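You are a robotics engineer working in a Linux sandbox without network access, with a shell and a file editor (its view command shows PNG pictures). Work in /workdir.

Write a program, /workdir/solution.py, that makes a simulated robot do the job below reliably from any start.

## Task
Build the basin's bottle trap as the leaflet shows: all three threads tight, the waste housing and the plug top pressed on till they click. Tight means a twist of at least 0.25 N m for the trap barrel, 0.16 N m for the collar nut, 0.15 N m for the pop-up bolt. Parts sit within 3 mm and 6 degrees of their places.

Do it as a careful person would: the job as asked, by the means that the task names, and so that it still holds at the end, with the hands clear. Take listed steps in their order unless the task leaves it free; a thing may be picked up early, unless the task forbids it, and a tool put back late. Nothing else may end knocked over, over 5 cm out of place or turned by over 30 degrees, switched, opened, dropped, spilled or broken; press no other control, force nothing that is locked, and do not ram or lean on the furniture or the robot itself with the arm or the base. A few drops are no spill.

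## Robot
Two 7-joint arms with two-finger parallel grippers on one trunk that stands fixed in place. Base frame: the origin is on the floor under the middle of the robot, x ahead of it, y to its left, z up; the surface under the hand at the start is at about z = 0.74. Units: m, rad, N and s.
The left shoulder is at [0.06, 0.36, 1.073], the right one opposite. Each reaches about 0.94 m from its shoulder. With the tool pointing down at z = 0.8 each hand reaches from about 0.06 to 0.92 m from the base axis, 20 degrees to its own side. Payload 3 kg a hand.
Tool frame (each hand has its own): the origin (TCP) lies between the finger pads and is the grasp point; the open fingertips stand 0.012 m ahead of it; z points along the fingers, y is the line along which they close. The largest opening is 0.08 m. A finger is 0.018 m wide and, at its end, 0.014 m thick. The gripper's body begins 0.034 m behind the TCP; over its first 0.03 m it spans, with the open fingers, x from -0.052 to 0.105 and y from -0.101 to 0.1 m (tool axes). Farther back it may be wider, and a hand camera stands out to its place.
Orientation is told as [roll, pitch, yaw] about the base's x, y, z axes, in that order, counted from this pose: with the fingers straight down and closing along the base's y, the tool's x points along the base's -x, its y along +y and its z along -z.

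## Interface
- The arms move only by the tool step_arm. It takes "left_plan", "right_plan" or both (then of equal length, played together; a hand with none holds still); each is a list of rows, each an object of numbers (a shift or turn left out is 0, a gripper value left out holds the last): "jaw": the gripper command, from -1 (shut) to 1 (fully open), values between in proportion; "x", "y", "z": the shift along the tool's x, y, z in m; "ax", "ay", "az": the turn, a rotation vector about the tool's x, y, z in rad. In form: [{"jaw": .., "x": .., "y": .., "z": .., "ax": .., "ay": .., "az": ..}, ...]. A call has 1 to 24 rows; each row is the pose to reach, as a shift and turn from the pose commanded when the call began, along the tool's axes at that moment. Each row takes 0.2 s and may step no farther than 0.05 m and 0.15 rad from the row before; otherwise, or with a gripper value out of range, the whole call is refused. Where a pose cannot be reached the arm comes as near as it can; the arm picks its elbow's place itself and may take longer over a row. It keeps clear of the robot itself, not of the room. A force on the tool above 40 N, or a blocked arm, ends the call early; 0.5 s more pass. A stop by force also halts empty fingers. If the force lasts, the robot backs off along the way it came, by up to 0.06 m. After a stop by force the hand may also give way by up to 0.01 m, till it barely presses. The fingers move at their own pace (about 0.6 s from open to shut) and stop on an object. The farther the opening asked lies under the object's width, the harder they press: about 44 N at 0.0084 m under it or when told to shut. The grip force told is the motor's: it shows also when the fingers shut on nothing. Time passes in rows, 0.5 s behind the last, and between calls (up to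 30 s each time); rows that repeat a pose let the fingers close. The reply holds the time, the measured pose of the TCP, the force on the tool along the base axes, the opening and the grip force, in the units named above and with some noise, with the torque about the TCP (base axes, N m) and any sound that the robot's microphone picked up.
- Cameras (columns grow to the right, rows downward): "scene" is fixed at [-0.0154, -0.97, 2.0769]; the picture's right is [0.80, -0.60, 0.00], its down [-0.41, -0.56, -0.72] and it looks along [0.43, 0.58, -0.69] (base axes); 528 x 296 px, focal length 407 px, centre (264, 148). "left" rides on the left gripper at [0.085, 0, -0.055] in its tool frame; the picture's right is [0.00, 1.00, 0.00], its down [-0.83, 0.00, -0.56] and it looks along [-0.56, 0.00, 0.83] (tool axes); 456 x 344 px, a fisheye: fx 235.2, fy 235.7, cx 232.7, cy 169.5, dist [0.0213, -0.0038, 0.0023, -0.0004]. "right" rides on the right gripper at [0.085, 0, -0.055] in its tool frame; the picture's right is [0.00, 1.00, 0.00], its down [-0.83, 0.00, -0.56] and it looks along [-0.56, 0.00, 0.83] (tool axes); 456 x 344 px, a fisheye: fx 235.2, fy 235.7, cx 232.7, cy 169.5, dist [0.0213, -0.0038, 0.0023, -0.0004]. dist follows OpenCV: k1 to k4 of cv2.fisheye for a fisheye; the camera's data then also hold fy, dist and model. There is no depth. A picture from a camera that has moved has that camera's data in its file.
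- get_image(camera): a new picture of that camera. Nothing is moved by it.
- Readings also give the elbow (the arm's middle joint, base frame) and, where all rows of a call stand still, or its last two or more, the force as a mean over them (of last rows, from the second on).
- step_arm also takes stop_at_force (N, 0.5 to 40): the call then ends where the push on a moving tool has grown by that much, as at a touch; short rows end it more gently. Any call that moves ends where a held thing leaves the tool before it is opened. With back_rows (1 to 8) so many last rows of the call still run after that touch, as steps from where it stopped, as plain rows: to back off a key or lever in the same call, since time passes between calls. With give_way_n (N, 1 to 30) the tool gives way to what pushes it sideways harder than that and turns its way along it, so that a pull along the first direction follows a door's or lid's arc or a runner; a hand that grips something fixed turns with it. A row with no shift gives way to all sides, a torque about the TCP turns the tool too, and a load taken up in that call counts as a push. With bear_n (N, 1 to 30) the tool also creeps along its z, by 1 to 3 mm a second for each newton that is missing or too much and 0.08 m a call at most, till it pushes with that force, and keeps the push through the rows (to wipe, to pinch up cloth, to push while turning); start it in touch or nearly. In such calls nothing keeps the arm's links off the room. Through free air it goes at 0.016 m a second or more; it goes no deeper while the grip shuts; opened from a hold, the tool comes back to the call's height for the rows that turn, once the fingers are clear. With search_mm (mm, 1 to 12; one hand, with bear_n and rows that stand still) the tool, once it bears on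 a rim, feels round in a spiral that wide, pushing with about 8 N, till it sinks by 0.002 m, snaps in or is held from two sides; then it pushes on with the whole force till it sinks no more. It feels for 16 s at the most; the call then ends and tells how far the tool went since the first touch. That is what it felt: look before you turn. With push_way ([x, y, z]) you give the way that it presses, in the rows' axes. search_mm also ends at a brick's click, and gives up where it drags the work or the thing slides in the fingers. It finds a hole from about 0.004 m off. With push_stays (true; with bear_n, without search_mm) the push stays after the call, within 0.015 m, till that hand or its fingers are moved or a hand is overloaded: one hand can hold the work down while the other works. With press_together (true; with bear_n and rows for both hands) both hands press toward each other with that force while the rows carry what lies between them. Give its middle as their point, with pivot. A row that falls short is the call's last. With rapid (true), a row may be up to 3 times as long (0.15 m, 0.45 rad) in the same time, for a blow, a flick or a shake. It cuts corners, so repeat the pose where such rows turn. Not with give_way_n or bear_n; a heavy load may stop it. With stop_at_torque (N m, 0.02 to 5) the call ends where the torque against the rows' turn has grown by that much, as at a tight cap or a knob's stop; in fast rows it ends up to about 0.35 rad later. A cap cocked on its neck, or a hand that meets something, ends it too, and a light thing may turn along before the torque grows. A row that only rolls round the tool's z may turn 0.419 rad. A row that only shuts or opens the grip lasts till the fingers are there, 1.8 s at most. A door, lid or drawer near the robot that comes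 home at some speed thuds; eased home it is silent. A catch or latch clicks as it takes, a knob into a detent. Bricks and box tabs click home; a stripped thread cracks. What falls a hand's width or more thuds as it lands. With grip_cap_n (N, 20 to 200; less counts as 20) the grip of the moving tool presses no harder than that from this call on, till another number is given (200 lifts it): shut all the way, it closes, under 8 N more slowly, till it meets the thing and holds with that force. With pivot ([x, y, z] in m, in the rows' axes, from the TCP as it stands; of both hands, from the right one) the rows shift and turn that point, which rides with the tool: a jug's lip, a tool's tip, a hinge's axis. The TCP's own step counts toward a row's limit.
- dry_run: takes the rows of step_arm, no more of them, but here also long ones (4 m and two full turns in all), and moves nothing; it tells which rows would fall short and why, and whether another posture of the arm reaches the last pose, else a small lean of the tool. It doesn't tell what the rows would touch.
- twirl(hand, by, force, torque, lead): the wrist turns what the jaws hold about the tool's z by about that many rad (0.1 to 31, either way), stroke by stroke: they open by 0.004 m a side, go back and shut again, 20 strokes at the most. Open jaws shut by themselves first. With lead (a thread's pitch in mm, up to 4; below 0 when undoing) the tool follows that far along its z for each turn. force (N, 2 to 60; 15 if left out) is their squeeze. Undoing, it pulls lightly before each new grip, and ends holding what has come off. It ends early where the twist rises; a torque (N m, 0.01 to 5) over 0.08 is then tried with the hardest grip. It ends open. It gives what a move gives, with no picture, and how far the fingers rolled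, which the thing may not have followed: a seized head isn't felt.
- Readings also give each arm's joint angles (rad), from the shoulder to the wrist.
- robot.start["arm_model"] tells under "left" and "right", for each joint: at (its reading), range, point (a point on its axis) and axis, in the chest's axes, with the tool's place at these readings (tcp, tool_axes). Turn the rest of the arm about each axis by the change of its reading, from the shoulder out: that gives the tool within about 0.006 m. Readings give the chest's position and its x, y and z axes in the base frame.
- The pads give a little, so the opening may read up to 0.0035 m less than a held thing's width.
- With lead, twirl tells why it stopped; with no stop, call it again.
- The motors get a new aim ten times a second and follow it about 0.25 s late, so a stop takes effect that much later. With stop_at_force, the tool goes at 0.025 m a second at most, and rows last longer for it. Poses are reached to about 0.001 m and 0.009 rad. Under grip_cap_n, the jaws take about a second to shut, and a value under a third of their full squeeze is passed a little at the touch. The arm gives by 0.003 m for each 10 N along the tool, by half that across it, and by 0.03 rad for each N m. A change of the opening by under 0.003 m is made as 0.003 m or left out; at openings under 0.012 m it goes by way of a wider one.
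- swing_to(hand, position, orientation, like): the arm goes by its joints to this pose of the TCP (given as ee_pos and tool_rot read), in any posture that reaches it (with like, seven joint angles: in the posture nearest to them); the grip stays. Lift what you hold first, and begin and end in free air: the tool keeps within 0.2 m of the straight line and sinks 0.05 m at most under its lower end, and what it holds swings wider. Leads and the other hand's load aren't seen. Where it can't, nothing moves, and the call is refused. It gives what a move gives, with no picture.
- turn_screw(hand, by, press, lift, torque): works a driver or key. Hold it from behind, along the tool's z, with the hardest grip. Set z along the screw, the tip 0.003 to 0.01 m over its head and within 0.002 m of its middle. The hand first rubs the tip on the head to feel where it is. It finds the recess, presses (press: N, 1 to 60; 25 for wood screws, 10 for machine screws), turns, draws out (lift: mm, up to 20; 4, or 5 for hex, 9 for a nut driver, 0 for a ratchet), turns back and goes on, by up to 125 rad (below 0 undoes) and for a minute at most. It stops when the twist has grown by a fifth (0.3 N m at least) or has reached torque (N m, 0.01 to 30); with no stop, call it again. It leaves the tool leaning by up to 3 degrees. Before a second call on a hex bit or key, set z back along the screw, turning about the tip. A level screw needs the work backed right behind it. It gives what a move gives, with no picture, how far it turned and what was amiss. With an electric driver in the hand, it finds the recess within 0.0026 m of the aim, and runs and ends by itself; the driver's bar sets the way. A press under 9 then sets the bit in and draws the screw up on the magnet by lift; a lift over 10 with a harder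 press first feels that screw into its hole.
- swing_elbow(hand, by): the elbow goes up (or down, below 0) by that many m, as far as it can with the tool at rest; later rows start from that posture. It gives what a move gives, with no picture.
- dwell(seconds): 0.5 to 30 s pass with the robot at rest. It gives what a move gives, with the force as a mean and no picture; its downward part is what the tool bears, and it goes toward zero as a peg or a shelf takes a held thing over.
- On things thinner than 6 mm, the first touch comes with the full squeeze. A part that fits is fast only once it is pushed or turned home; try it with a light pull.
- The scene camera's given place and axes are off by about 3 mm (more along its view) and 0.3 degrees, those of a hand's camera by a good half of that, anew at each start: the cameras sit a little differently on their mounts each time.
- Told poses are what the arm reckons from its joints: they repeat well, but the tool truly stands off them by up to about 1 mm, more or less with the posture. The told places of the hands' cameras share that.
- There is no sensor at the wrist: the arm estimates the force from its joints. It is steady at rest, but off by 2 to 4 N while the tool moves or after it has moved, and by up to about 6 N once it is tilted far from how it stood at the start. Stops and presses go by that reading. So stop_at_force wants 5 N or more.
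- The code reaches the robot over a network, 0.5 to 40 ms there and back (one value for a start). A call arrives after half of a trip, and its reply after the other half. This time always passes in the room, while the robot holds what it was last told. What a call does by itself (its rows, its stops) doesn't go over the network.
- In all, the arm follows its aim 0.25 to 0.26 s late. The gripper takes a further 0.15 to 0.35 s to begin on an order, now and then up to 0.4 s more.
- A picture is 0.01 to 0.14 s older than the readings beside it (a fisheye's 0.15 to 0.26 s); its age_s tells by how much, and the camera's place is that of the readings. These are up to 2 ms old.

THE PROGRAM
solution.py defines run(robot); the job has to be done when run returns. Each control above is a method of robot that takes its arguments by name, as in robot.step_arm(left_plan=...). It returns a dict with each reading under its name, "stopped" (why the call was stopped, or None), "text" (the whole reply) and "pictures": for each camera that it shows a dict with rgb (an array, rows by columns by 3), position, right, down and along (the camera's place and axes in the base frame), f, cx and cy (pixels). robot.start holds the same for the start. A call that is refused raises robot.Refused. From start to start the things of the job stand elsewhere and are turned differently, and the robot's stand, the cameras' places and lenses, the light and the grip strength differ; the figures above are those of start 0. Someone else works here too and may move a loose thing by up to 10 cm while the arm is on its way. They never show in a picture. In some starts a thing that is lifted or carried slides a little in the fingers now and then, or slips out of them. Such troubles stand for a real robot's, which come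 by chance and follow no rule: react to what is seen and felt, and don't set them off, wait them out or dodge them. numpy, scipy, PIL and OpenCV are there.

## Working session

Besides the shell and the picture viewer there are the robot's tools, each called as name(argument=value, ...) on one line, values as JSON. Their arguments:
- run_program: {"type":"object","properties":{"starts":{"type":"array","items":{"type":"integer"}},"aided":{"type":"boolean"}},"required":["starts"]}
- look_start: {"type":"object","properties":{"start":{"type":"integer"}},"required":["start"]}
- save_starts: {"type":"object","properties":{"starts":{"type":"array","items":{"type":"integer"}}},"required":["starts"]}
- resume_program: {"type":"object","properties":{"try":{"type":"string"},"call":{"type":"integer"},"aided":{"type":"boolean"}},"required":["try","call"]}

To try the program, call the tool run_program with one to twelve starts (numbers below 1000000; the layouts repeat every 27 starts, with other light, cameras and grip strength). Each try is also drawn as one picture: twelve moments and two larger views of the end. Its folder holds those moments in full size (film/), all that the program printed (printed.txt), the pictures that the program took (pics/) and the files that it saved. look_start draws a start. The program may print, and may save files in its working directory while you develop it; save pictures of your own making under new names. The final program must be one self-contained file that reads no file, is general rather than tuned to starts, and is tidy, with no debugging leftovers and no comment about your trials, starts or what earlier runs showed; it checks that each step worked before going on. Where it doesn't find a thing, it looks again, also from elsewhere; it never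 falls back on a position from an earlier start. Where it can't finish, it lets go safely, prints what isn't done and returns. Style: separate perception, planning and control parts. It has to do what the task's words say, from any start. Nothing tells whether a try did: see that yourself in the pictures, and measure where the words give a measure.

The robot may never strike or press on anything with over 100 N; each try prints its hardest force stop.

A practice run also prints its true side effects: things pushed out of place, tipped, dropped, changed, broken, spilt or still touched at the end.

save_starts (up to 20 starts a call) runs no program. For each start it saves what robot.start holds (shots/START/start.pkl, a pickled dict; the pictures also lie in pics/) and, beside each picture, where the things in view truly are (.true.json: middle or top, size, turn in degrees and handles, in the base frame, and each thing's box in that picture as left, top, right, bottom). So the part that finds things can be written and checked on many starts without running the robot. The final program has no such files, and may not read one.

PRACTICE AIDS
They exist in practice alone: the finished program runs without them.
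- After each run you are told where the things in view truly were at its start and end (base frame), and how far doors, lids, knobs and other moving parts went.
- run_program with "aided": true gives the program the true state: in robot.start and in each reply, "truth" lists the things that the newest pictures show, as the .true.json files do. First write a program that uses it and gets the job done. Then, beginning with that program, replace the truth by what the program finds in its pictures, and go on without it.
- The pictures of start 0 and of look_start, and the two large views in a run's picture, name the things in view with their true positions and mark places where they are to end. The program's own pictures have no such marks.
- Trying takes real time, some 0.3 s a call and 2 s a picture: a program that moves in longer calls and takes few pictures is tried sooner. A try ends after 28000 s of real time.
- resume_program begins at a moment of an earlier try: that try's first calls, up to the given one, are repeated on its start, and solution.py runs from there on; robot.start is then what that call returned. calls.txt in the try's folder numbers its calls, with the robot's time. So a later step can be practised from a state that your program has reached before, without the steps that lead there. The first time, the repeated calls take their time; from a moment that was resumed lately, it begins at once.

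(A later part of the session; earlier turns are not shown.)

```bash
cd /workdir; wc -l src/*.py; cat src/60_job.py
```

```text
   257 src/10_geometry.py
   239 src/20_shapes.py
   519 src/30_perception.py
   606 src/40_planning.py
   414 src/50_control.py
   681 src/60_job.py
  2716 total


# ======================================================================
# The job
# ======================================================================

# Where each hand stands to look over the table, and the region in which the board is sought.
LOOKOUTS = {"right": ((0.704, -0.06), (0.754, -0.22), (0.704, -0.38)),
            "left": ((0.704, 0.42), (0.754, 0.26), (0.704, 0.10))}
LOOKOUT_Z, LOOKOUT_PITCH = 0.941, 0.316
BOARD_REGION = (np.array([0.6, -0.25]), np.array([0.93, 0.25]))
LIKELY = 0.46


class Scout:
    """Takes the hand cameras to where they see the things, and keeps the world up to date."""

    def __init__(self, hands):
        self.hands, self.rig, self.planner, self.world = hands, hands.rig, hands.planner, hands.world
        self.inspected, self.misses = set(), []

    def look_over_table(self, shift=0 * Z):
        views = []
        for hand, places in LOOKOUTS.items():
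            for x, y in places:
                tool = Pose([x, y, LOOKOUT_Z], pointing(np.pi, LOOKOUT_PITCH)).shifted(shift)
                for rise in (0.0, 0.05, 0.1):
                    if np.isfinite(self.planner.costs(self.world, hand, [[tool.shifted(rise * Z)]], 0.08)[0]):
                        self.hands.travel(hand, tool.shifted(rise * Z), 0.08)
                        views.append(self.rig.look(hand))
                        break
        return views

    def look_from_all_sides(self):
        """Views of the board's middle with each hand turned four ways."""
        views = []
        for hand, side in zip(HANDS, (1, -1)):
            for yaw in (1.5, 0.2, -1.1, -2.4):
                place = self.world.board(np.array([0, 0.17 * side, 0.137]))
                self.hands.travel(hand, Pose([min(place[0] - 0.03, 0.72), *place[1:]], pointing(np.pi + side * yaw)))
                views.append(self.rig.look(hand))
        return views

    def table_bounds(self):
        return self.world.board.t[:2] - BOARD_HALF - 0.1, self.world.board.t[:2] + BOARD_HALF + 0.1

    def survey(self):
        """Finds the board, corrects the cameras' mounts and finds all the parts."""
        world = self.world
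        for shift in (0 * Z, 0.04 * Z - 0.06 * X):
            views = self.look_over_table(shift)
            board = find_board(views, *BOARD_REGION)
            if board:
                break
        else:
            raise Setback("the board with the holder is not to be seen")
        world.set_board(board)
        score, base = settle("base", Pose(board.t), best_views(views, board.t, 4), world.others())
        if score > DOUBTFUL:
            world.things["base"] = upright(base).at_height(BOARD_Z)
        for name, place in zip(("seal", "gasket"), RAILS):
            self.seek(name, views, board.t[:2] + place - 0.03, board.t[:2] + place + 0.03)
        calibrate(views + self.look_from_all_sides(), world)
        for name in set(RINGS) & set(world.things):
            world.lay(name, world.things[name])
        for name in RESTS:
            if name not in world.things:
                self.seek(name, views, *self.table_bounds())
        self.inspected = set(filter(world.stands_plainly, world.loose()))

    def seek(self, name, views, low, high, least=DOUBTFUL):
        """Searches the views for a part, but not where close looks have twice missed it. Returns whether it's found."""
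        def refuted(pose):
            return sum(each == name and pose.gap(missed)[0] < 0.02 for each, missed in self.misses) > 1

        score, pose = search(name, views, self.world, low, high, refuted=refuted)
        if score > least:
            self.world.lay(name, pose)
            self.inspected.discard(name)
        return score > least

    def look_at(self, point, distance, count=2, views=(), worth=lambda tool: 0.0, **angles):
        """Views of a point from so many different sides, the given views among them. A hand with a load holds still."""
        busy = [hand for hand in HANDS if self.hands.loads[hand]]
        beside = (self.rig.pose(busy[0]), self.rig.width(busy[0])) if busy else None
        options = self.planner.viewpoints(self.world, point, distance, beside, **angles)
        options, views = [option for option in options if option[1] not in busy], list(views)

        def effort(option):
            cost, hand, tool = option
            sight = unit(point - (tool @ CAMERA).t)
            sameness = sum(max(0.8 - between(sight, unit(point - view.camera.t)), 0) for view in views)
            way, angle = self.rig.pose(hand).gap(tool)
            return cost + way + 0.15 * angle + 0.6 * (not self.hands.at_work[hand]) + 6 * sameness - worth(tool)

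        for _ in range(count + 3):
            if not options or len(views) >= count:
                break
            _, hand, tool = min(options, key=effort)
            options = [option for option in options if option[1] != hand or option[2].gap(tool)[1] > 0.3]
            try:
                self.hands.travel(hand, tool, 0.08, alone=not busy)
                views.append(self.rig.look(hand))
            except Setback as setback:
                print(f"No view from there: {setback}")
        return views

    def look_at_load(self, view):
        """A hand's view of its load, and one by the other hand if that has a way there."""
        (name, grasp, _), helper = self.hands.loads[view.hand], other(view.hand)
        self.world.things[name] = view.tool @ grasp.tool.inverse()
        try:
            views = self.look_at(self.world.middle(name), 0.19, 2, [view], pitches=(-18, -34, -50, 90))
            if self.hands.at_work[helper]:
                self.hands.park(helper)
            return views
        finally:
            del self.world.things[name]

    def check_load(self, view):
        """Takes over how a hand holds its load. Returns how well the view bears that out."""
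        name, grasp, _ = self.hands.loads[view.hand]
        score, held = fit_held(name, grasp.tool.inverse(), [view])
        if name in RINGS and score < SURE:
            tipped = fit_slid(name, grasp.tool.inverse(), [view])
            if tipped[0] > 1.3 * score:
                score, held = tipped
        if score > 0.25:
            self.hands.hold_as(view.hand, held)
        return score

    def check_slide(self, view):
        """Like check_load; but where the load seems to have slid, the other hand's camera has to bear that out."""
        name, grasp, _ = self.hands.loads[view.hand]
        held, near = grasp.tool.inverse(), self.check_load(view)
        score, slid = fit_slid(name, held, [view])
        if score > 1.2 * near and (np.array(held.gap(slid)) > (0.002, 0.06)).any():
            views = self.look_at_load(view)
            score, slid = fit_slid(name, held, views)
            if score > max((1.2 if len(views) > 1 else 1.8) * fit_held(name, held, views)[0], 0.25):
                self.hands.hold_as(view.hand, slid)

    def find(self, name, last_place):
        """Finds a part that is not where it was thought to be: first round that place, then all over the table."""
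        if last_place is not None:
            views = self.look_at(np.r_[last_place[:2], BOARD_Z + 0.03], 0.25, pitches=(0, 18, 34))
            if self.seek(name, views, last_place[:2] - 0.13, last_place[:2] + 0.13, LIKELY):
                return
        for shift in (0 * Z, 0.04 * Z - 0.06 * X):
            if self.seek(name, self.look_over_table(shift), *self.table_bounds()):
                return
        raise Setback(f"the {name} is not to be seen")

    def inspect(self, name):
        """Looks closely at a part that does not plainly stand on the board, or that was lost."""
        world, pose, middle = self.world, self.world.things[name], self.world.middle(name)
        if name in self.inspected:
            return
        views = self.look_at(middle, 0.16)
        score, pose = refit(name, pose, views, world) if views else (0.0, pose)
        if score < SURE and views:
            found = search(name, views, world, middle[:2] - 0.025, middle[:2] + 0.025)
            score, pose = max((score, pose), found, key=itemgetter(0))
        if score < DOUBTFUL:
            self.misses.append((name, world.things[name]))
            raise Setback(f"the {name} is not where it was")
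        if name in ("barrel", *HOLDS_UPSIDE_DOWN):
            score, pose = either_way(name, score, pose, views, world)
        world.lay(name, pose)
        if name == "bolt":
            self.find_bolt_thread()
        self.inspected.add(name)

    def find_bolt_thread(self):
        """Tells the bolt's two ends apart by the ripple of its thread."""
        world, ripples = self.world, np.zeros((0, 2))
        for distance in (0.075, 0.085, 0.1):
            pose, middle = world.things["bolt"], world.middle("bolt")
            views = self.look_at(middle, distance, 1, pitches=(0, -10, 10), bearings=(0.0, 0.2, 0.4),
                                 worth=lambda tool: -8 * abs(unit((tool @ CAMERA).t - middle) @ pose.axis))
            for view in views:
                score, near = settle("bolt", pose, [view], world.others("bolt"), known=True)
                if score < 0.25:
                    raise Setback("the bolt is not where it was")
                ends = (near, end_for_end("bolt", squared("bolt", near)))
                ripples = np.r_[ripples, [[thread_ripple(end, view) for end in ends]]]
            foot, head = np.nan_to_num(ripples, nan=0.0).max(axis=0, initial=0.0)
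            if max(foot, head) > 2.5 * min(foot, head) > 0:
                break
        if head > foot:
            world.things["bolt"] = squared("bolt", end_for_end("bolt", world.things["bolt"]))

    def confirm(self, name, views):
        """Checks that a loose part still rests as it was seen, and takes over its finer pose."""
        before, middle = self.world.things[name], self.world.middle(name)
        if self.world.is_at_trap(before):
            score, pose = settle(name, before, views, self.world.others(name), AT_HEIGHT, known=True)
        else:
            score, pose = refit(name, before, views, self.world)
        if score < DOUBTFUL:
            raise Setback(f"the {name} is not where it was")
        self.world.things[name] = pose
        if np.linalg.norm(self.world.middle(name) - middle) > 0.008 or before.gap(pose)[1] > 0.25:
            raise Setback(f"the {name} rests otherwise than was thought")

    def aim_at(self, name, views, screens=()):
        """Takes over the place of a part on the trap, whose height is known. Returns whether the views show it."""
        world = self.world
        score, pose = settle(name, world.things[name], views, [*world.others(name), *screens], AT_HEIGHT, known=True)
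        if score > DOUBTFUL:
            world.things[name] = pose
        return score > DOUBTFUL

    def track(self, name, views):
        """Takes over the pose of a part on the trap, at whatever height. Returns whether the views show it."""
        score, pose = fit_on_trap(name, views, self.world) if views else (0.0, None)
        seen = score > SEEN_ON_TRAP.get(name, DOUBTFUL)
        if seen:
            heights = BOARD_Z + np.array([STEPS[name].seat, STEPS[name].rest])
            errors = np.abs(heights - pose.t[2])
            self.world.things[name] = pose.at_height(heights[errors.argmin()]) if errors.min() < 0.0015 else pose
        return seen

    def track_outlet(self, views):
        """Takes over where the barrel's outlet points."""
        score, pose = fit_on_trap("barrel", views, self.world)
        if score > DOUBTFUL:
            self.world.things["barrel"] = Pose(self.world.things["barrel"].t, upright(pose).R)

    def relocate(self, name, place):
        """Finds a part that was last at this place; if that is at the trap or not known, it may sit there."""
        world = self.world
        if place is None or world.is_at_trap(Pose(place)):
            world.things[name] = world.place_for(name, STEPS[name].rest)
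            if self.track(name, self.look_at_trap(name, 3)):
                return
        world.things.pop(name, None)
        self.find(name, place)

    def look_at_trap(self, name, count=2, views=()):
        top = self.world.place_for(name, STEPS[name].rest + SHAPES[name].height).t
        return self.look_at(top, 0.16 if name == "barrel" else 0.13, count, views)

    def sees_on_trap(self, name, views=()):
        """Whether a part sits on the trap, as seen from two sides and in doubt from four."""
        for count in (2, 4):
            views = self.look_at_trap(name, count, views)
            if self.track(name, views) and self.world.is_put_on(name):
                return True
        return False


class Job:
    """The leaflet's steps, each with its checks and its ways out of trouble."""

    def __init__(self, robot):
        self.rig, self.planner, self.world = Rig(robot), Planner(robot.start), World()
        self.hands = Hands(self.rig, self.planner, self.world)
        self.scout = Scout(self.hands)
        self.handled, self.fastened, self.done = None, set(), []

    def build(self):
        self.attempt(self.scout.survey, "finding the parts")
        for name in STEPS:
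            if name == "sieve":
                self.clear_ahead()
            self.attempt(partial(self.build_up_to, name), f"fitting the {name}")

    def build_up_to(self, last):
        """Does the steps up to this part's that are not done, or that have come undone."""
        while last not in self.done:
            name = list(STEPS)[len(self.done)]
            self.install(name)
            self.done.append(name)

    def attempt(self, action, what, tries=12):
        """Does something till it works, setting things right after each setback."""
        self.planner.shunned.clear()
        for k in range(tries):
            try:
                if k:
                    self.recover()
                return action()
            except Setback as setback:
                print(f"While {what}: {setback}")
        raise Setback(f"gave up {what}")

    def free_hands(self):
        """Sets down what the hands carry and draws them back from what they touch."""
        rig, hands = self.rig, self.hands
        for hand in sorted(HANDS, key=lambda hand: (hands.loads[hand] is not None, -rig.pose(hand).axis[2])):
            load = hands.loads[hand]
            if load and rig.holds(hand, load.grasp.width):
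                self.raise_load(hand)
                self.set_down(hand)
            elif hands.at_work[hand]:
                width = load.grasp.opening if load else rig.width(hand)
                gripping = rig.readings[f"{hand}_finger_force"] > 8 and width > 0.002
                near = min(self.planner.hand_room(self.world, [rig.pose(hand)], width)[:2]) < 0.01
                if load or gripping or near:
                    hands.let_go(hand, min(width + 0.009 * gripping, 0.08), 0.04)
< truncated lines 310-401 >
...p(self.world, name)
            if carry is None or carry.cost > 7:
                self.move_aside(name)
                continue
            self.fetch(name, carry.hand, carry.grasp._replace(tool=carry.grasp.tool.shifted(-deeper * Z)))
            if name not in RINGS or between(self.hands.loads[carry.hand].grasp.tool.R[2], carry.grasp.tool.R[2]) < 0.16:
                return self.put_on(carry.hand, name, carry.targets)
            self.set_down(carry.hand)
            deeper = min(deeper + 0.0007, 0.0014)
        raise Setback(f"no hand can take the {name} to the trap")

    def pick_up(self, name, spare=()):
        """Takes a part with a grasp that serves to put it on a free spot. Returns the plan for that."""
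        self.handled = name
        self.scout.inspect(name)
        carry = self.with_room(partial(self.planner.to_free_spot, name=name), self.world.middle(name), (name, *spare))
        self.fetch(name, carry.hand, carry.grasp)
        return carry

    def move_aside(self, name, spare=()):
        carry = self.pick_up(name, spare)
        self.set_down(carry.hand, carry.targets)

    def turn_over(self, name):
        """Passes a part that rests upside down from hand to hand and puts it down upright."""
        giver = self.pick_up(name).hand
        handover = self.planner.handover(self.world, giver, name, self.hands.loads[giver].grasp)
        if handover is None:
            raise Setback(f"the hands cannot pass the {name} between them")
        self.hands.pass_over(giver, *handover)
        self.set_down(other(giver))
        self.handled = name

    def fetch(self, name, hand, grasp):
        """Hovers over a part, checks where it is, takes it and checks that the hand has it."""
        rig, hands, views = self.rig, self.hands, []
        self.handled, tool = name, self.world.things[name] @ grasp.tool
        hovers = [tool.backed(HOVER + 0.05), tool.backed(HOVER).shifted(0.05 * Z)]
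        costs = self.planner.costs(self.world, hand, [[hover] for hover in hovers], grasp.opening)
        with hands.trying(hand, tool):
            for hover in ([hovers[costs.argmin()]] if np.isfinite(costs.min()) else []) + [tool.backed(HOVER)]:
                hands.travel(hand, hover, grasp.opening, [name])
                views.append(rig.look(hand))
                self.scout.confirm(name, views)
        hands.take(hand, name, grasp)
        rested = hands.loads[hand].rested
        if self.scout.check_load(rig.look(hand)) < 0.22 and self.world.is_at_trap(rested):
            rig.feel(hand, rested @ grasp.tool)
            hands.let_go(hand, release_opening(grasp))
            raise Setback(f"the hand has taken something other than the {name}")

    def best_target(self, hand, targets):
        name, grasp, _ = self.hands.loads[hand]
        costs = self.planner.put_costs(self.world, hand, name, grasp, targets, 0.003) if targets else np.array([np.inf])
        if not np.isfinite(costs.min()):
            raise Setback(f"the {name} cannot be put there as it is held")
        return targets[np.argmin(costs + [0.15 * self.rig.pose(hand).gap(t @ grasp.tool)[1] for t in targets])]

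    def raise_load(self, hand):
        """Lifts a load clear of the trap if it is there."""
        tool = self.rig.pose(hand)
        part = tool @ self.hands.loads[hand].grasp.tool.inverse()
        if self.world.is_at_trap(part):
            self.rig.move(hand, tool.shifted(max(self.world.trap_top() + OVER_TRAP - part.t[2], 0) * Z), 0.01)

    def set_down(self, hand, planned=()):
        """Puts a hand's load on a free spot of the board."""
        rig, hands, world = self.rig, self.hands, self.world
        name, grasp, rested = hands.loads[hand]
        target = self.best_target(hand, self.planner.spots_for(world, hand, name, grasp, rested, planned))
        hands.travel(hand, (target @ grasp.tool).shifted(0.03 * Z))
        rig.feel(hand, (target @ grasp.tool).shifted(-0.006 * Z), 0.003)
        world.lay(name, dropped(name, rig.pose(hand) @ grasp.tool.inverse(), world))
        hands.let_go(hand, release_opening(grasp))
        score, pose = refit(name, world.things[name], [rig.look(hand)], world)
        if score < DOUBTFUL:
            raise Setback(f"the {name} did not stay where it was put")
        world.lay(name, pose)
        self.handled = None

    def put_on(self, hand, name, targets):
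        """Holds a part over the trap, looks at both from two sides, lowers it and lets go."""
        rig, hands, world, step = self.rig, self.hands, self.world, STEPS[name]
        target = self.best_target(hand, targets)
        over = target.at_height(world.trap_top() + OVER_TRAP)
        grasp = hands.loads[hand].grasp
        sides = [pose @ grasp.tool for pose in spun(over, (0.8, -0.8, 0.45, -0.45))]
        costs = self.planner.costs(world, hand, [[side] for side in sides], grasp.width)
        costs += [0.2 * rig.pose(hand).gap(side)[1] + (k > 1) for k, side in enumerate(sides)]
        views = []
        for hover in ([sides[costs.argmin()]] if costs.min() < 3 else []) + [over @ grasp.tool]:
            hands.travel(hand, hover, near=world.built)
            views.append(rig.look(hand))
        self.scout.check_slide(views[-1])
        grasp = hands.loads[hand].grasp
        self.scout.aim_at(step.taker, views, [(name, view.tool @ grasp.tool.inverse()) for view in views])
        height = stop_height(name, grasp.tool.inverse())
        target = Pose(world.place_for(name, height).t, target.R)
        longer = self.gauge_bolt(hand, target) if name == "bolt" else 0.0
        tool = (target @ grasp.tool).shifted(longer * Z)
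        if not (name == "washer" and hands.hook_over(hand, tool, target)):
            hands.lower(hand, tool, max(step.entry - height, 0.002), step.slack)
        world.things[name] = target
        hands.let_go(hand, release_opening(grasp))
        self.check_on_trap(name, [rig.look(hand)])

    def gauge_bolt(self, hand, target):
        """Sets the held bolt's tip on the flange's rim. Returns how much lower than was thought it hangs."""
        rig, grasp = self.rig, self.hands.loads[hand].grasp
        over, rim = rig.pose(hand), BOARD_Z + STEPS["flange"].seat + SHAPES["flange"].height
        tool = target.at_height(rim) @ grasp.tool
        longer = self.hands.sink(hand, tool.shifted(0.0225 * tool.R[:, 1] * (1, 1, 0)), 0.008, 0.007)
        rig.move(hand, rig.pose(hand).at_height(over.t[2]), 0.01)
        rig.move(hand, tool.at_height(over.t[2]), 0.01)
        return longer if abs(longer) < 0.006 else 0.0

    def check_on_trap(self, name, views=()):
        if not self.scout.sees_on_trap(name, views):
            raise Setback(f"the {name} does not sit right on the trap")
        self.handled = None

    # Pressing

    def press_on(self, name, force, tried):
        """Presses on a part with the fingertips, across the ways that were tried."""
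        rig, hands, world = self.rig, self.hands, self.world
        options = self.planner.press_poses(world, name, tried)
        if not options:
            raise Setback(f"no hand can press on the {name}")
        _, hand, tool = min(options, key=lambda o: o[0] + rig.pose(o[1]).gap(o[2]) @ np.array([2.0, 0.2]))
        self.handled, before = name, world.things[name].t
        hands.travel(hand, tool.shifted(HOVER * Z), PRESS_OPENINGS[name], world.built)
        self.scout.aim_at(name, [rig.look(hand)])
        tried.append(tool.shifted(world.things[name].t - before))
        if hands.press(hand, tried[-1], force, name in CLICKS):
            self.fastened.add(name)
        self.check_on_trap(name, [rig.look(hand)])

    def seat_ring(self, name):
        tried = []
        while self.world.proud(name) > 0.0018 or self.world.things[name].tilt > 0.07:
            if len(tried) == 4:
                raise Setback(f"the {name} does not go down to its seat")
            self.press_on(name, 8 + 4 * len(tried), tried)

    def click_home(self, name):
        tried = []
        while name not in self.fastened:
            if len(tried) == 2:
                raise Setback(f"the {name} does not click")
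            self.press_on(name, 34 + 3 * len(tried), tried)

    # Screwing

    def hover_for(self, name, sweep, alone=True):
        """Brings a hand over a part on the trap, ready to turn it. Returns as much of the sweep as it reaches."""
        self.handled, hands = name, self.hands
        hover = hands.stroke_start(name, sweep).shifted(HOVER * Z)
        hands.travel(sweep.hand, hover, HOLDS[name][0] + 0.012, self.world.built, alone)
        self.scout.aim_at(name, [self.rig.look(sweep.hand)])
        tool, axis = hands.stroke_start(name, sweep), self.world.things[name].t
        with hands.trying(sweep.hand, tool):
            for angle in np.arange(sweep.angle, 0.3, -0.4):
                if self.rig.reaches(sweep.hand, [tool.turned(-a * Z, axis) for a in np.linspace(0, angle + 0.15, 16)]):
                    return sweep._replace(angle=angle)
            raise Setback(f"the {sweep.hand} hand cannot turn the {name}")

    def reach_round(self, name):
        """Brings the hand that suits best down round a part on the trap. Returns its sweep."""
        sweeps = [sweep for sweep in (self.planner.sweep(self.world, hand, name) for hand in HANDS) if sweep]
        if not sweeps:
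            raise Setback(f"no hand can turn the {name}")
        sweep = self.hover_for(name, min(sweeps, key=lambda s: s.cost + 0.5 * (not self.hands.at_work[s.hand])))
        self.hands.come_round(name, sweep)
        return sweep

    def turn_part(self, name, angle):
        """Turns a threaded part clockwise, then looks how high it stands and where the outlet points."""
        rig, world, sweep = self.rig, self.world, self.reach_round(name)
        self.hands.wind(name, sweep, angle)
        self.hands.rise_from(name, sweep.hand)
        top = world.things["barrel"].t + 0.09 * Z
        views = self.scout.look_at(top, 0.18, 3, [rig.look(sweep.hand)], pitches=(0, 18))
        if name != "barrel":
            self.scout.track_outlet(views)
        self.check_on_trap(name, views)
        if world.proud(name) < STEPS[name].rest - STEPS[name].seat - 0.003:
            self.fastened.add(name)

    def run_down(self, name):
        """Turns a part down its thread till it stands on its seat."""
        for _ in range(3):
            if self.world.proud(name) < 0.0017:
                return
            self.turn_part(name, 2 * np.pi * (self.world.proud(name) / THREADS[name].pitch + 0.3))
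        raise Setback(f"the {name} does not go down its thread")

    def tighten(self, name):
        """Turns the outlet to where it suits, holds the trap with one hand and twists the part with the other."""
        world, planner, thread = self.world, self.planner, THREADS[name]
        for _ in range(3):
            angle = self.with_room(lambda world: planner.outlet_turn(world, name), world.board.t)
            if angle == 0:
                break
            self.turn_part(name, angle)
        counter = self.with_room(lambda world: planner.counter(world, name), world.board.t)
        side = upright(world.things[thread.counter]) @ counter.grasp.tool
        self.hands.travel(counter.hand, side.backed(SIDE_HOVER).shifted(counter.lift * Z), counter.grasp.opening,
                          world.built)
        sweep = self.hover_for(name, counter.sweep, alone=False)
        self.hands.come_round(name, sweep)
        try:
            self.lift_trap(name, sweep.hand, counter.lift)
            self.hold_trap(name, counter)
            twist = self.hands.twist(name, sweep)
        finally:
            self.release_trap(name, sweep.hand, counter)
        if twist < TWIST_MARGIN * thread.twist:
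            raise Setback(f"the {name} took a twist of only {twist:.2f} N m")
        print(f"The {name} is tight with a twist of {twist:.2f} N m")
        self.fastened.add(name)
        self.check_fastened(name, [self.rig.look(sweep.hand)])

    def straighten(self, name):
        """Sets the trap upright by its topmost part if it has stuck leaning in the holder."""
        rig, world, foot = self.rig, self.world, self.world.board.t
        world.change_trap(lambda pose: upright(pose).shifted((foot - pose.t) * (1, 1, 0)))
        lean = fit_lean(self.scout.look_at_trap(name, 3), world)
        if np.linalg.norm(lean) < 0.03:
            return
        standing = dict(world.things)
        world.change_trap(lambda pose: pose.turned(lean, foot))
        try:
            hand = self.reach_round(name).hand
            rig.grip(hand, HOLDS[name][0])
            rig.feel(hand, rig.pose(hand).shifted(standing[name].t - world.things[name].t), 0.003, 2 * TOUCH)
            rig.push(hand, 0.006)
            rig.push(hand, -0.006)
            self.hands.rise_from(name, hand)
        finally:
            world.things.update(standing)

    def lift_trap(self, name, hand, lift):
        """Lifts the trap out of the holder by this part, where the other hand has to hold the base."""
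        if lift:
            self.rig.grip(hand, HOLDS[name][0])
            self.world.change_trap(lambda pose: pose.shifted(lift * Z))
            self.rig.move(hand, self.rig.pose(hand).shifted(lift * Z), 0.012)

    def hold_trap(self, name, counter):
        """Grips the trap from the side."""
        world, held = self.world, THREADS[name].counter
        self.scout.aim_at(held, [self.rig.look(counter.hand)])
        tool = upright(world.things[held]) @ counter.grasp.tool
        self.hands.close_in(counter.hand, tool, counter.grasp)

    def release_trap(self, name, hand, counter):
        """Takes the side hand away, sets the trap back into the holder if it was lifted, and lets go of it."""
        rig, hands, world = self.rig, self.hands, self.world
        if rig.pose(counter.hand).axis[2] > -0.5:
            hands.let_go(counter.hand, counter.grasp.opening, SIDE_HOVER)
        lift = world.things["base"].t[2] - BOARD_Z
        if lift > 0.02:
            world.change_trap(lambda pose: pose.shifted(-lift * Z))
            if rig.holds(hand, HOLDS[name][0]):
                rig.grip(hand, HOLDS[name][0])
                hands.lower(hand, rig.pose(hand).shifted(-lift * Z), STEPS["base"].entry, STEPS["base"].slack)
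        hands.rise_from(name, hand)

    def finish(self):
        """Frees the hands, takes them off the board and tells what is left undone."""
        for _ in range(3):
            try:
                self.free_hands()
                self.hands.park_both()
                break
            except Setback as setback:
                print(f"While clearing the hands: {setback}")
        left = [name for name in STEPS if name not in self.done]
        print(f"Not done: {', '.join(left)}" if left else "The trap is built")


def run(robot):
    job = Job(robot)
    try:
        job.build()
    except Exception as trouble:
        print(f"Stopping: {trouble}")
    job.finish()
```

```bash
cd /workdir; sed -n 305,405p src/60_job.py
```

```text
        world, name = self.world, self.handled
        places = [self.rig.pose(hand).t for hand, load in self.hands.loads.items() if load]
        place = world.middle(name) if name in world.things else places[0] if places else None
        self.free_hands()
        if name in self.fastened:
            self.check_fastened(name)
        elif name:
            world.built = [built for built in world.built if built != name]
            if self.handled:
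                self.scout.relocate(name, place)
            if place is not None and world.is_at_trap(Pose(place)) and not world.is_at_trap(world.things[name]):
                self.check_last_step()
        self.handled = None

    def check_last_step(self):
        """Takes the last step back if its part no longer sits right."""
        name = self.done[-1] if self.done else None
        if name in self.fastened:
            self.check_fastened(name)
        elif name and not self.scout.sees_on_trap(name):
            self.world.built.remove(self.done.pop())
            self.handled = name
            self.scout.relocate(name, self.world.board.t)

    def check_fastened(self, name, views=()):
        """Checks a part that is fast on the trap; if it stands off its place, the whole trap may lean."""
        if not self.scout.sees_on_trap(name, views):
            self.straighten(name)
            self.check_on_trap(name)
        self.handled = None

    def clear_ahead(self):
        """Moves away the parts that the growing trap would put out of the hands' reach."""
        world = self.world
        for name in world.loose():
            if list(STEPS).index(name) > list(STEPS).index("barrel") and world.aside(name) < 0.14:
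                in_outlet_sweep = world.top(name) > BOARD_Z + 0.06 and world.aside(name) < 0.1
                if in_outlet_sweep or self.planner.will_be_blocked(world, name):
                    try:
                        self.attempt(partial(self.move_aside, name), f"moving the {name} aside", 4)
                    except Setback as setback:
                        print(f"Left for later: {setback}")
                        self.recover()

    def install(self, name):
        world = self.world
        if name not in world.built:
            if name not in world.things:
                self.scout.relocate(name, None)
            for stray in world.loose():
                if stray != name and world.is_at_trap(world.things[stray]):
                    self.move_aside(stray)
            if not (world.is_put_on(name) or world.is_at_trap(world.things[name]) and self.scout.sees_on_trap(name)):
                self.bring(name)
            world.built.append(name)
        if name in THREADS:
            self.run_down(name)
            self.tighten(name)
        elif name in CLICKS:
            self.click_home(name)
        elif name in RINGS:
            self.seat_ring(name)

    # Carrying

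    def with_room(self, plan, point, spare=()):
        """The plan for the world as it is; if there is none, a loose part near the point is first moved aside."""
        world, result = self.world, plan(self.world)
        neighbours = [name for name in world.loose() if name not in spare]
        for name in sorted(neighbours, key=lambda name: np.linalg.norm(world.middle(name) - point))[:3]:
            if result is None and plan(world.changed(**{name: None})) is not None:
                self.move_aside(name, spare)
                result = plan(world)
        if result is None:
            raise Setback("no hand has room there")
        return result

    def bring(self, name):
        """Takes a part to the trap, by way of a free spot if no grasp serves both where it is and there.

        A ring that tips between the pads is put down again and taken a little deeper.
        """
        deeper = 0.0
        for _ in range(5):
            self.handled = name
            self.scout.inspect(name)
            if is_upside_down(name, self.world.things[name]):
                self.turn_over(name)
            carry = self.planner.to_trap(self.world, name)
            if carry is None or carry.cost > 7:
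                self.move_aside(name)
                continue
            self.fetch(name, carry.hand, carry.grasp._replace(tool=carry.grasp.tool.shifted(-deeper * Z)))
            if name not in RINGS or between(self.hands.loads[carry.hand].grasp.tool.R[2], carry.grasp.tool.R[2]) < 0.16:
                return self.put_on(carry.hand, name, carry.targets)
            self.set_down(carry.hand)
            deeper = min(deeper + 0.0007, 0.0014)
        raise Setback(f"no hand can take the {name} to the trap")

    def pick_up(self, name, spare=()):
        """Takes a part with a grasp that serves to put it on a free spot. Returns the plan for that."""
```

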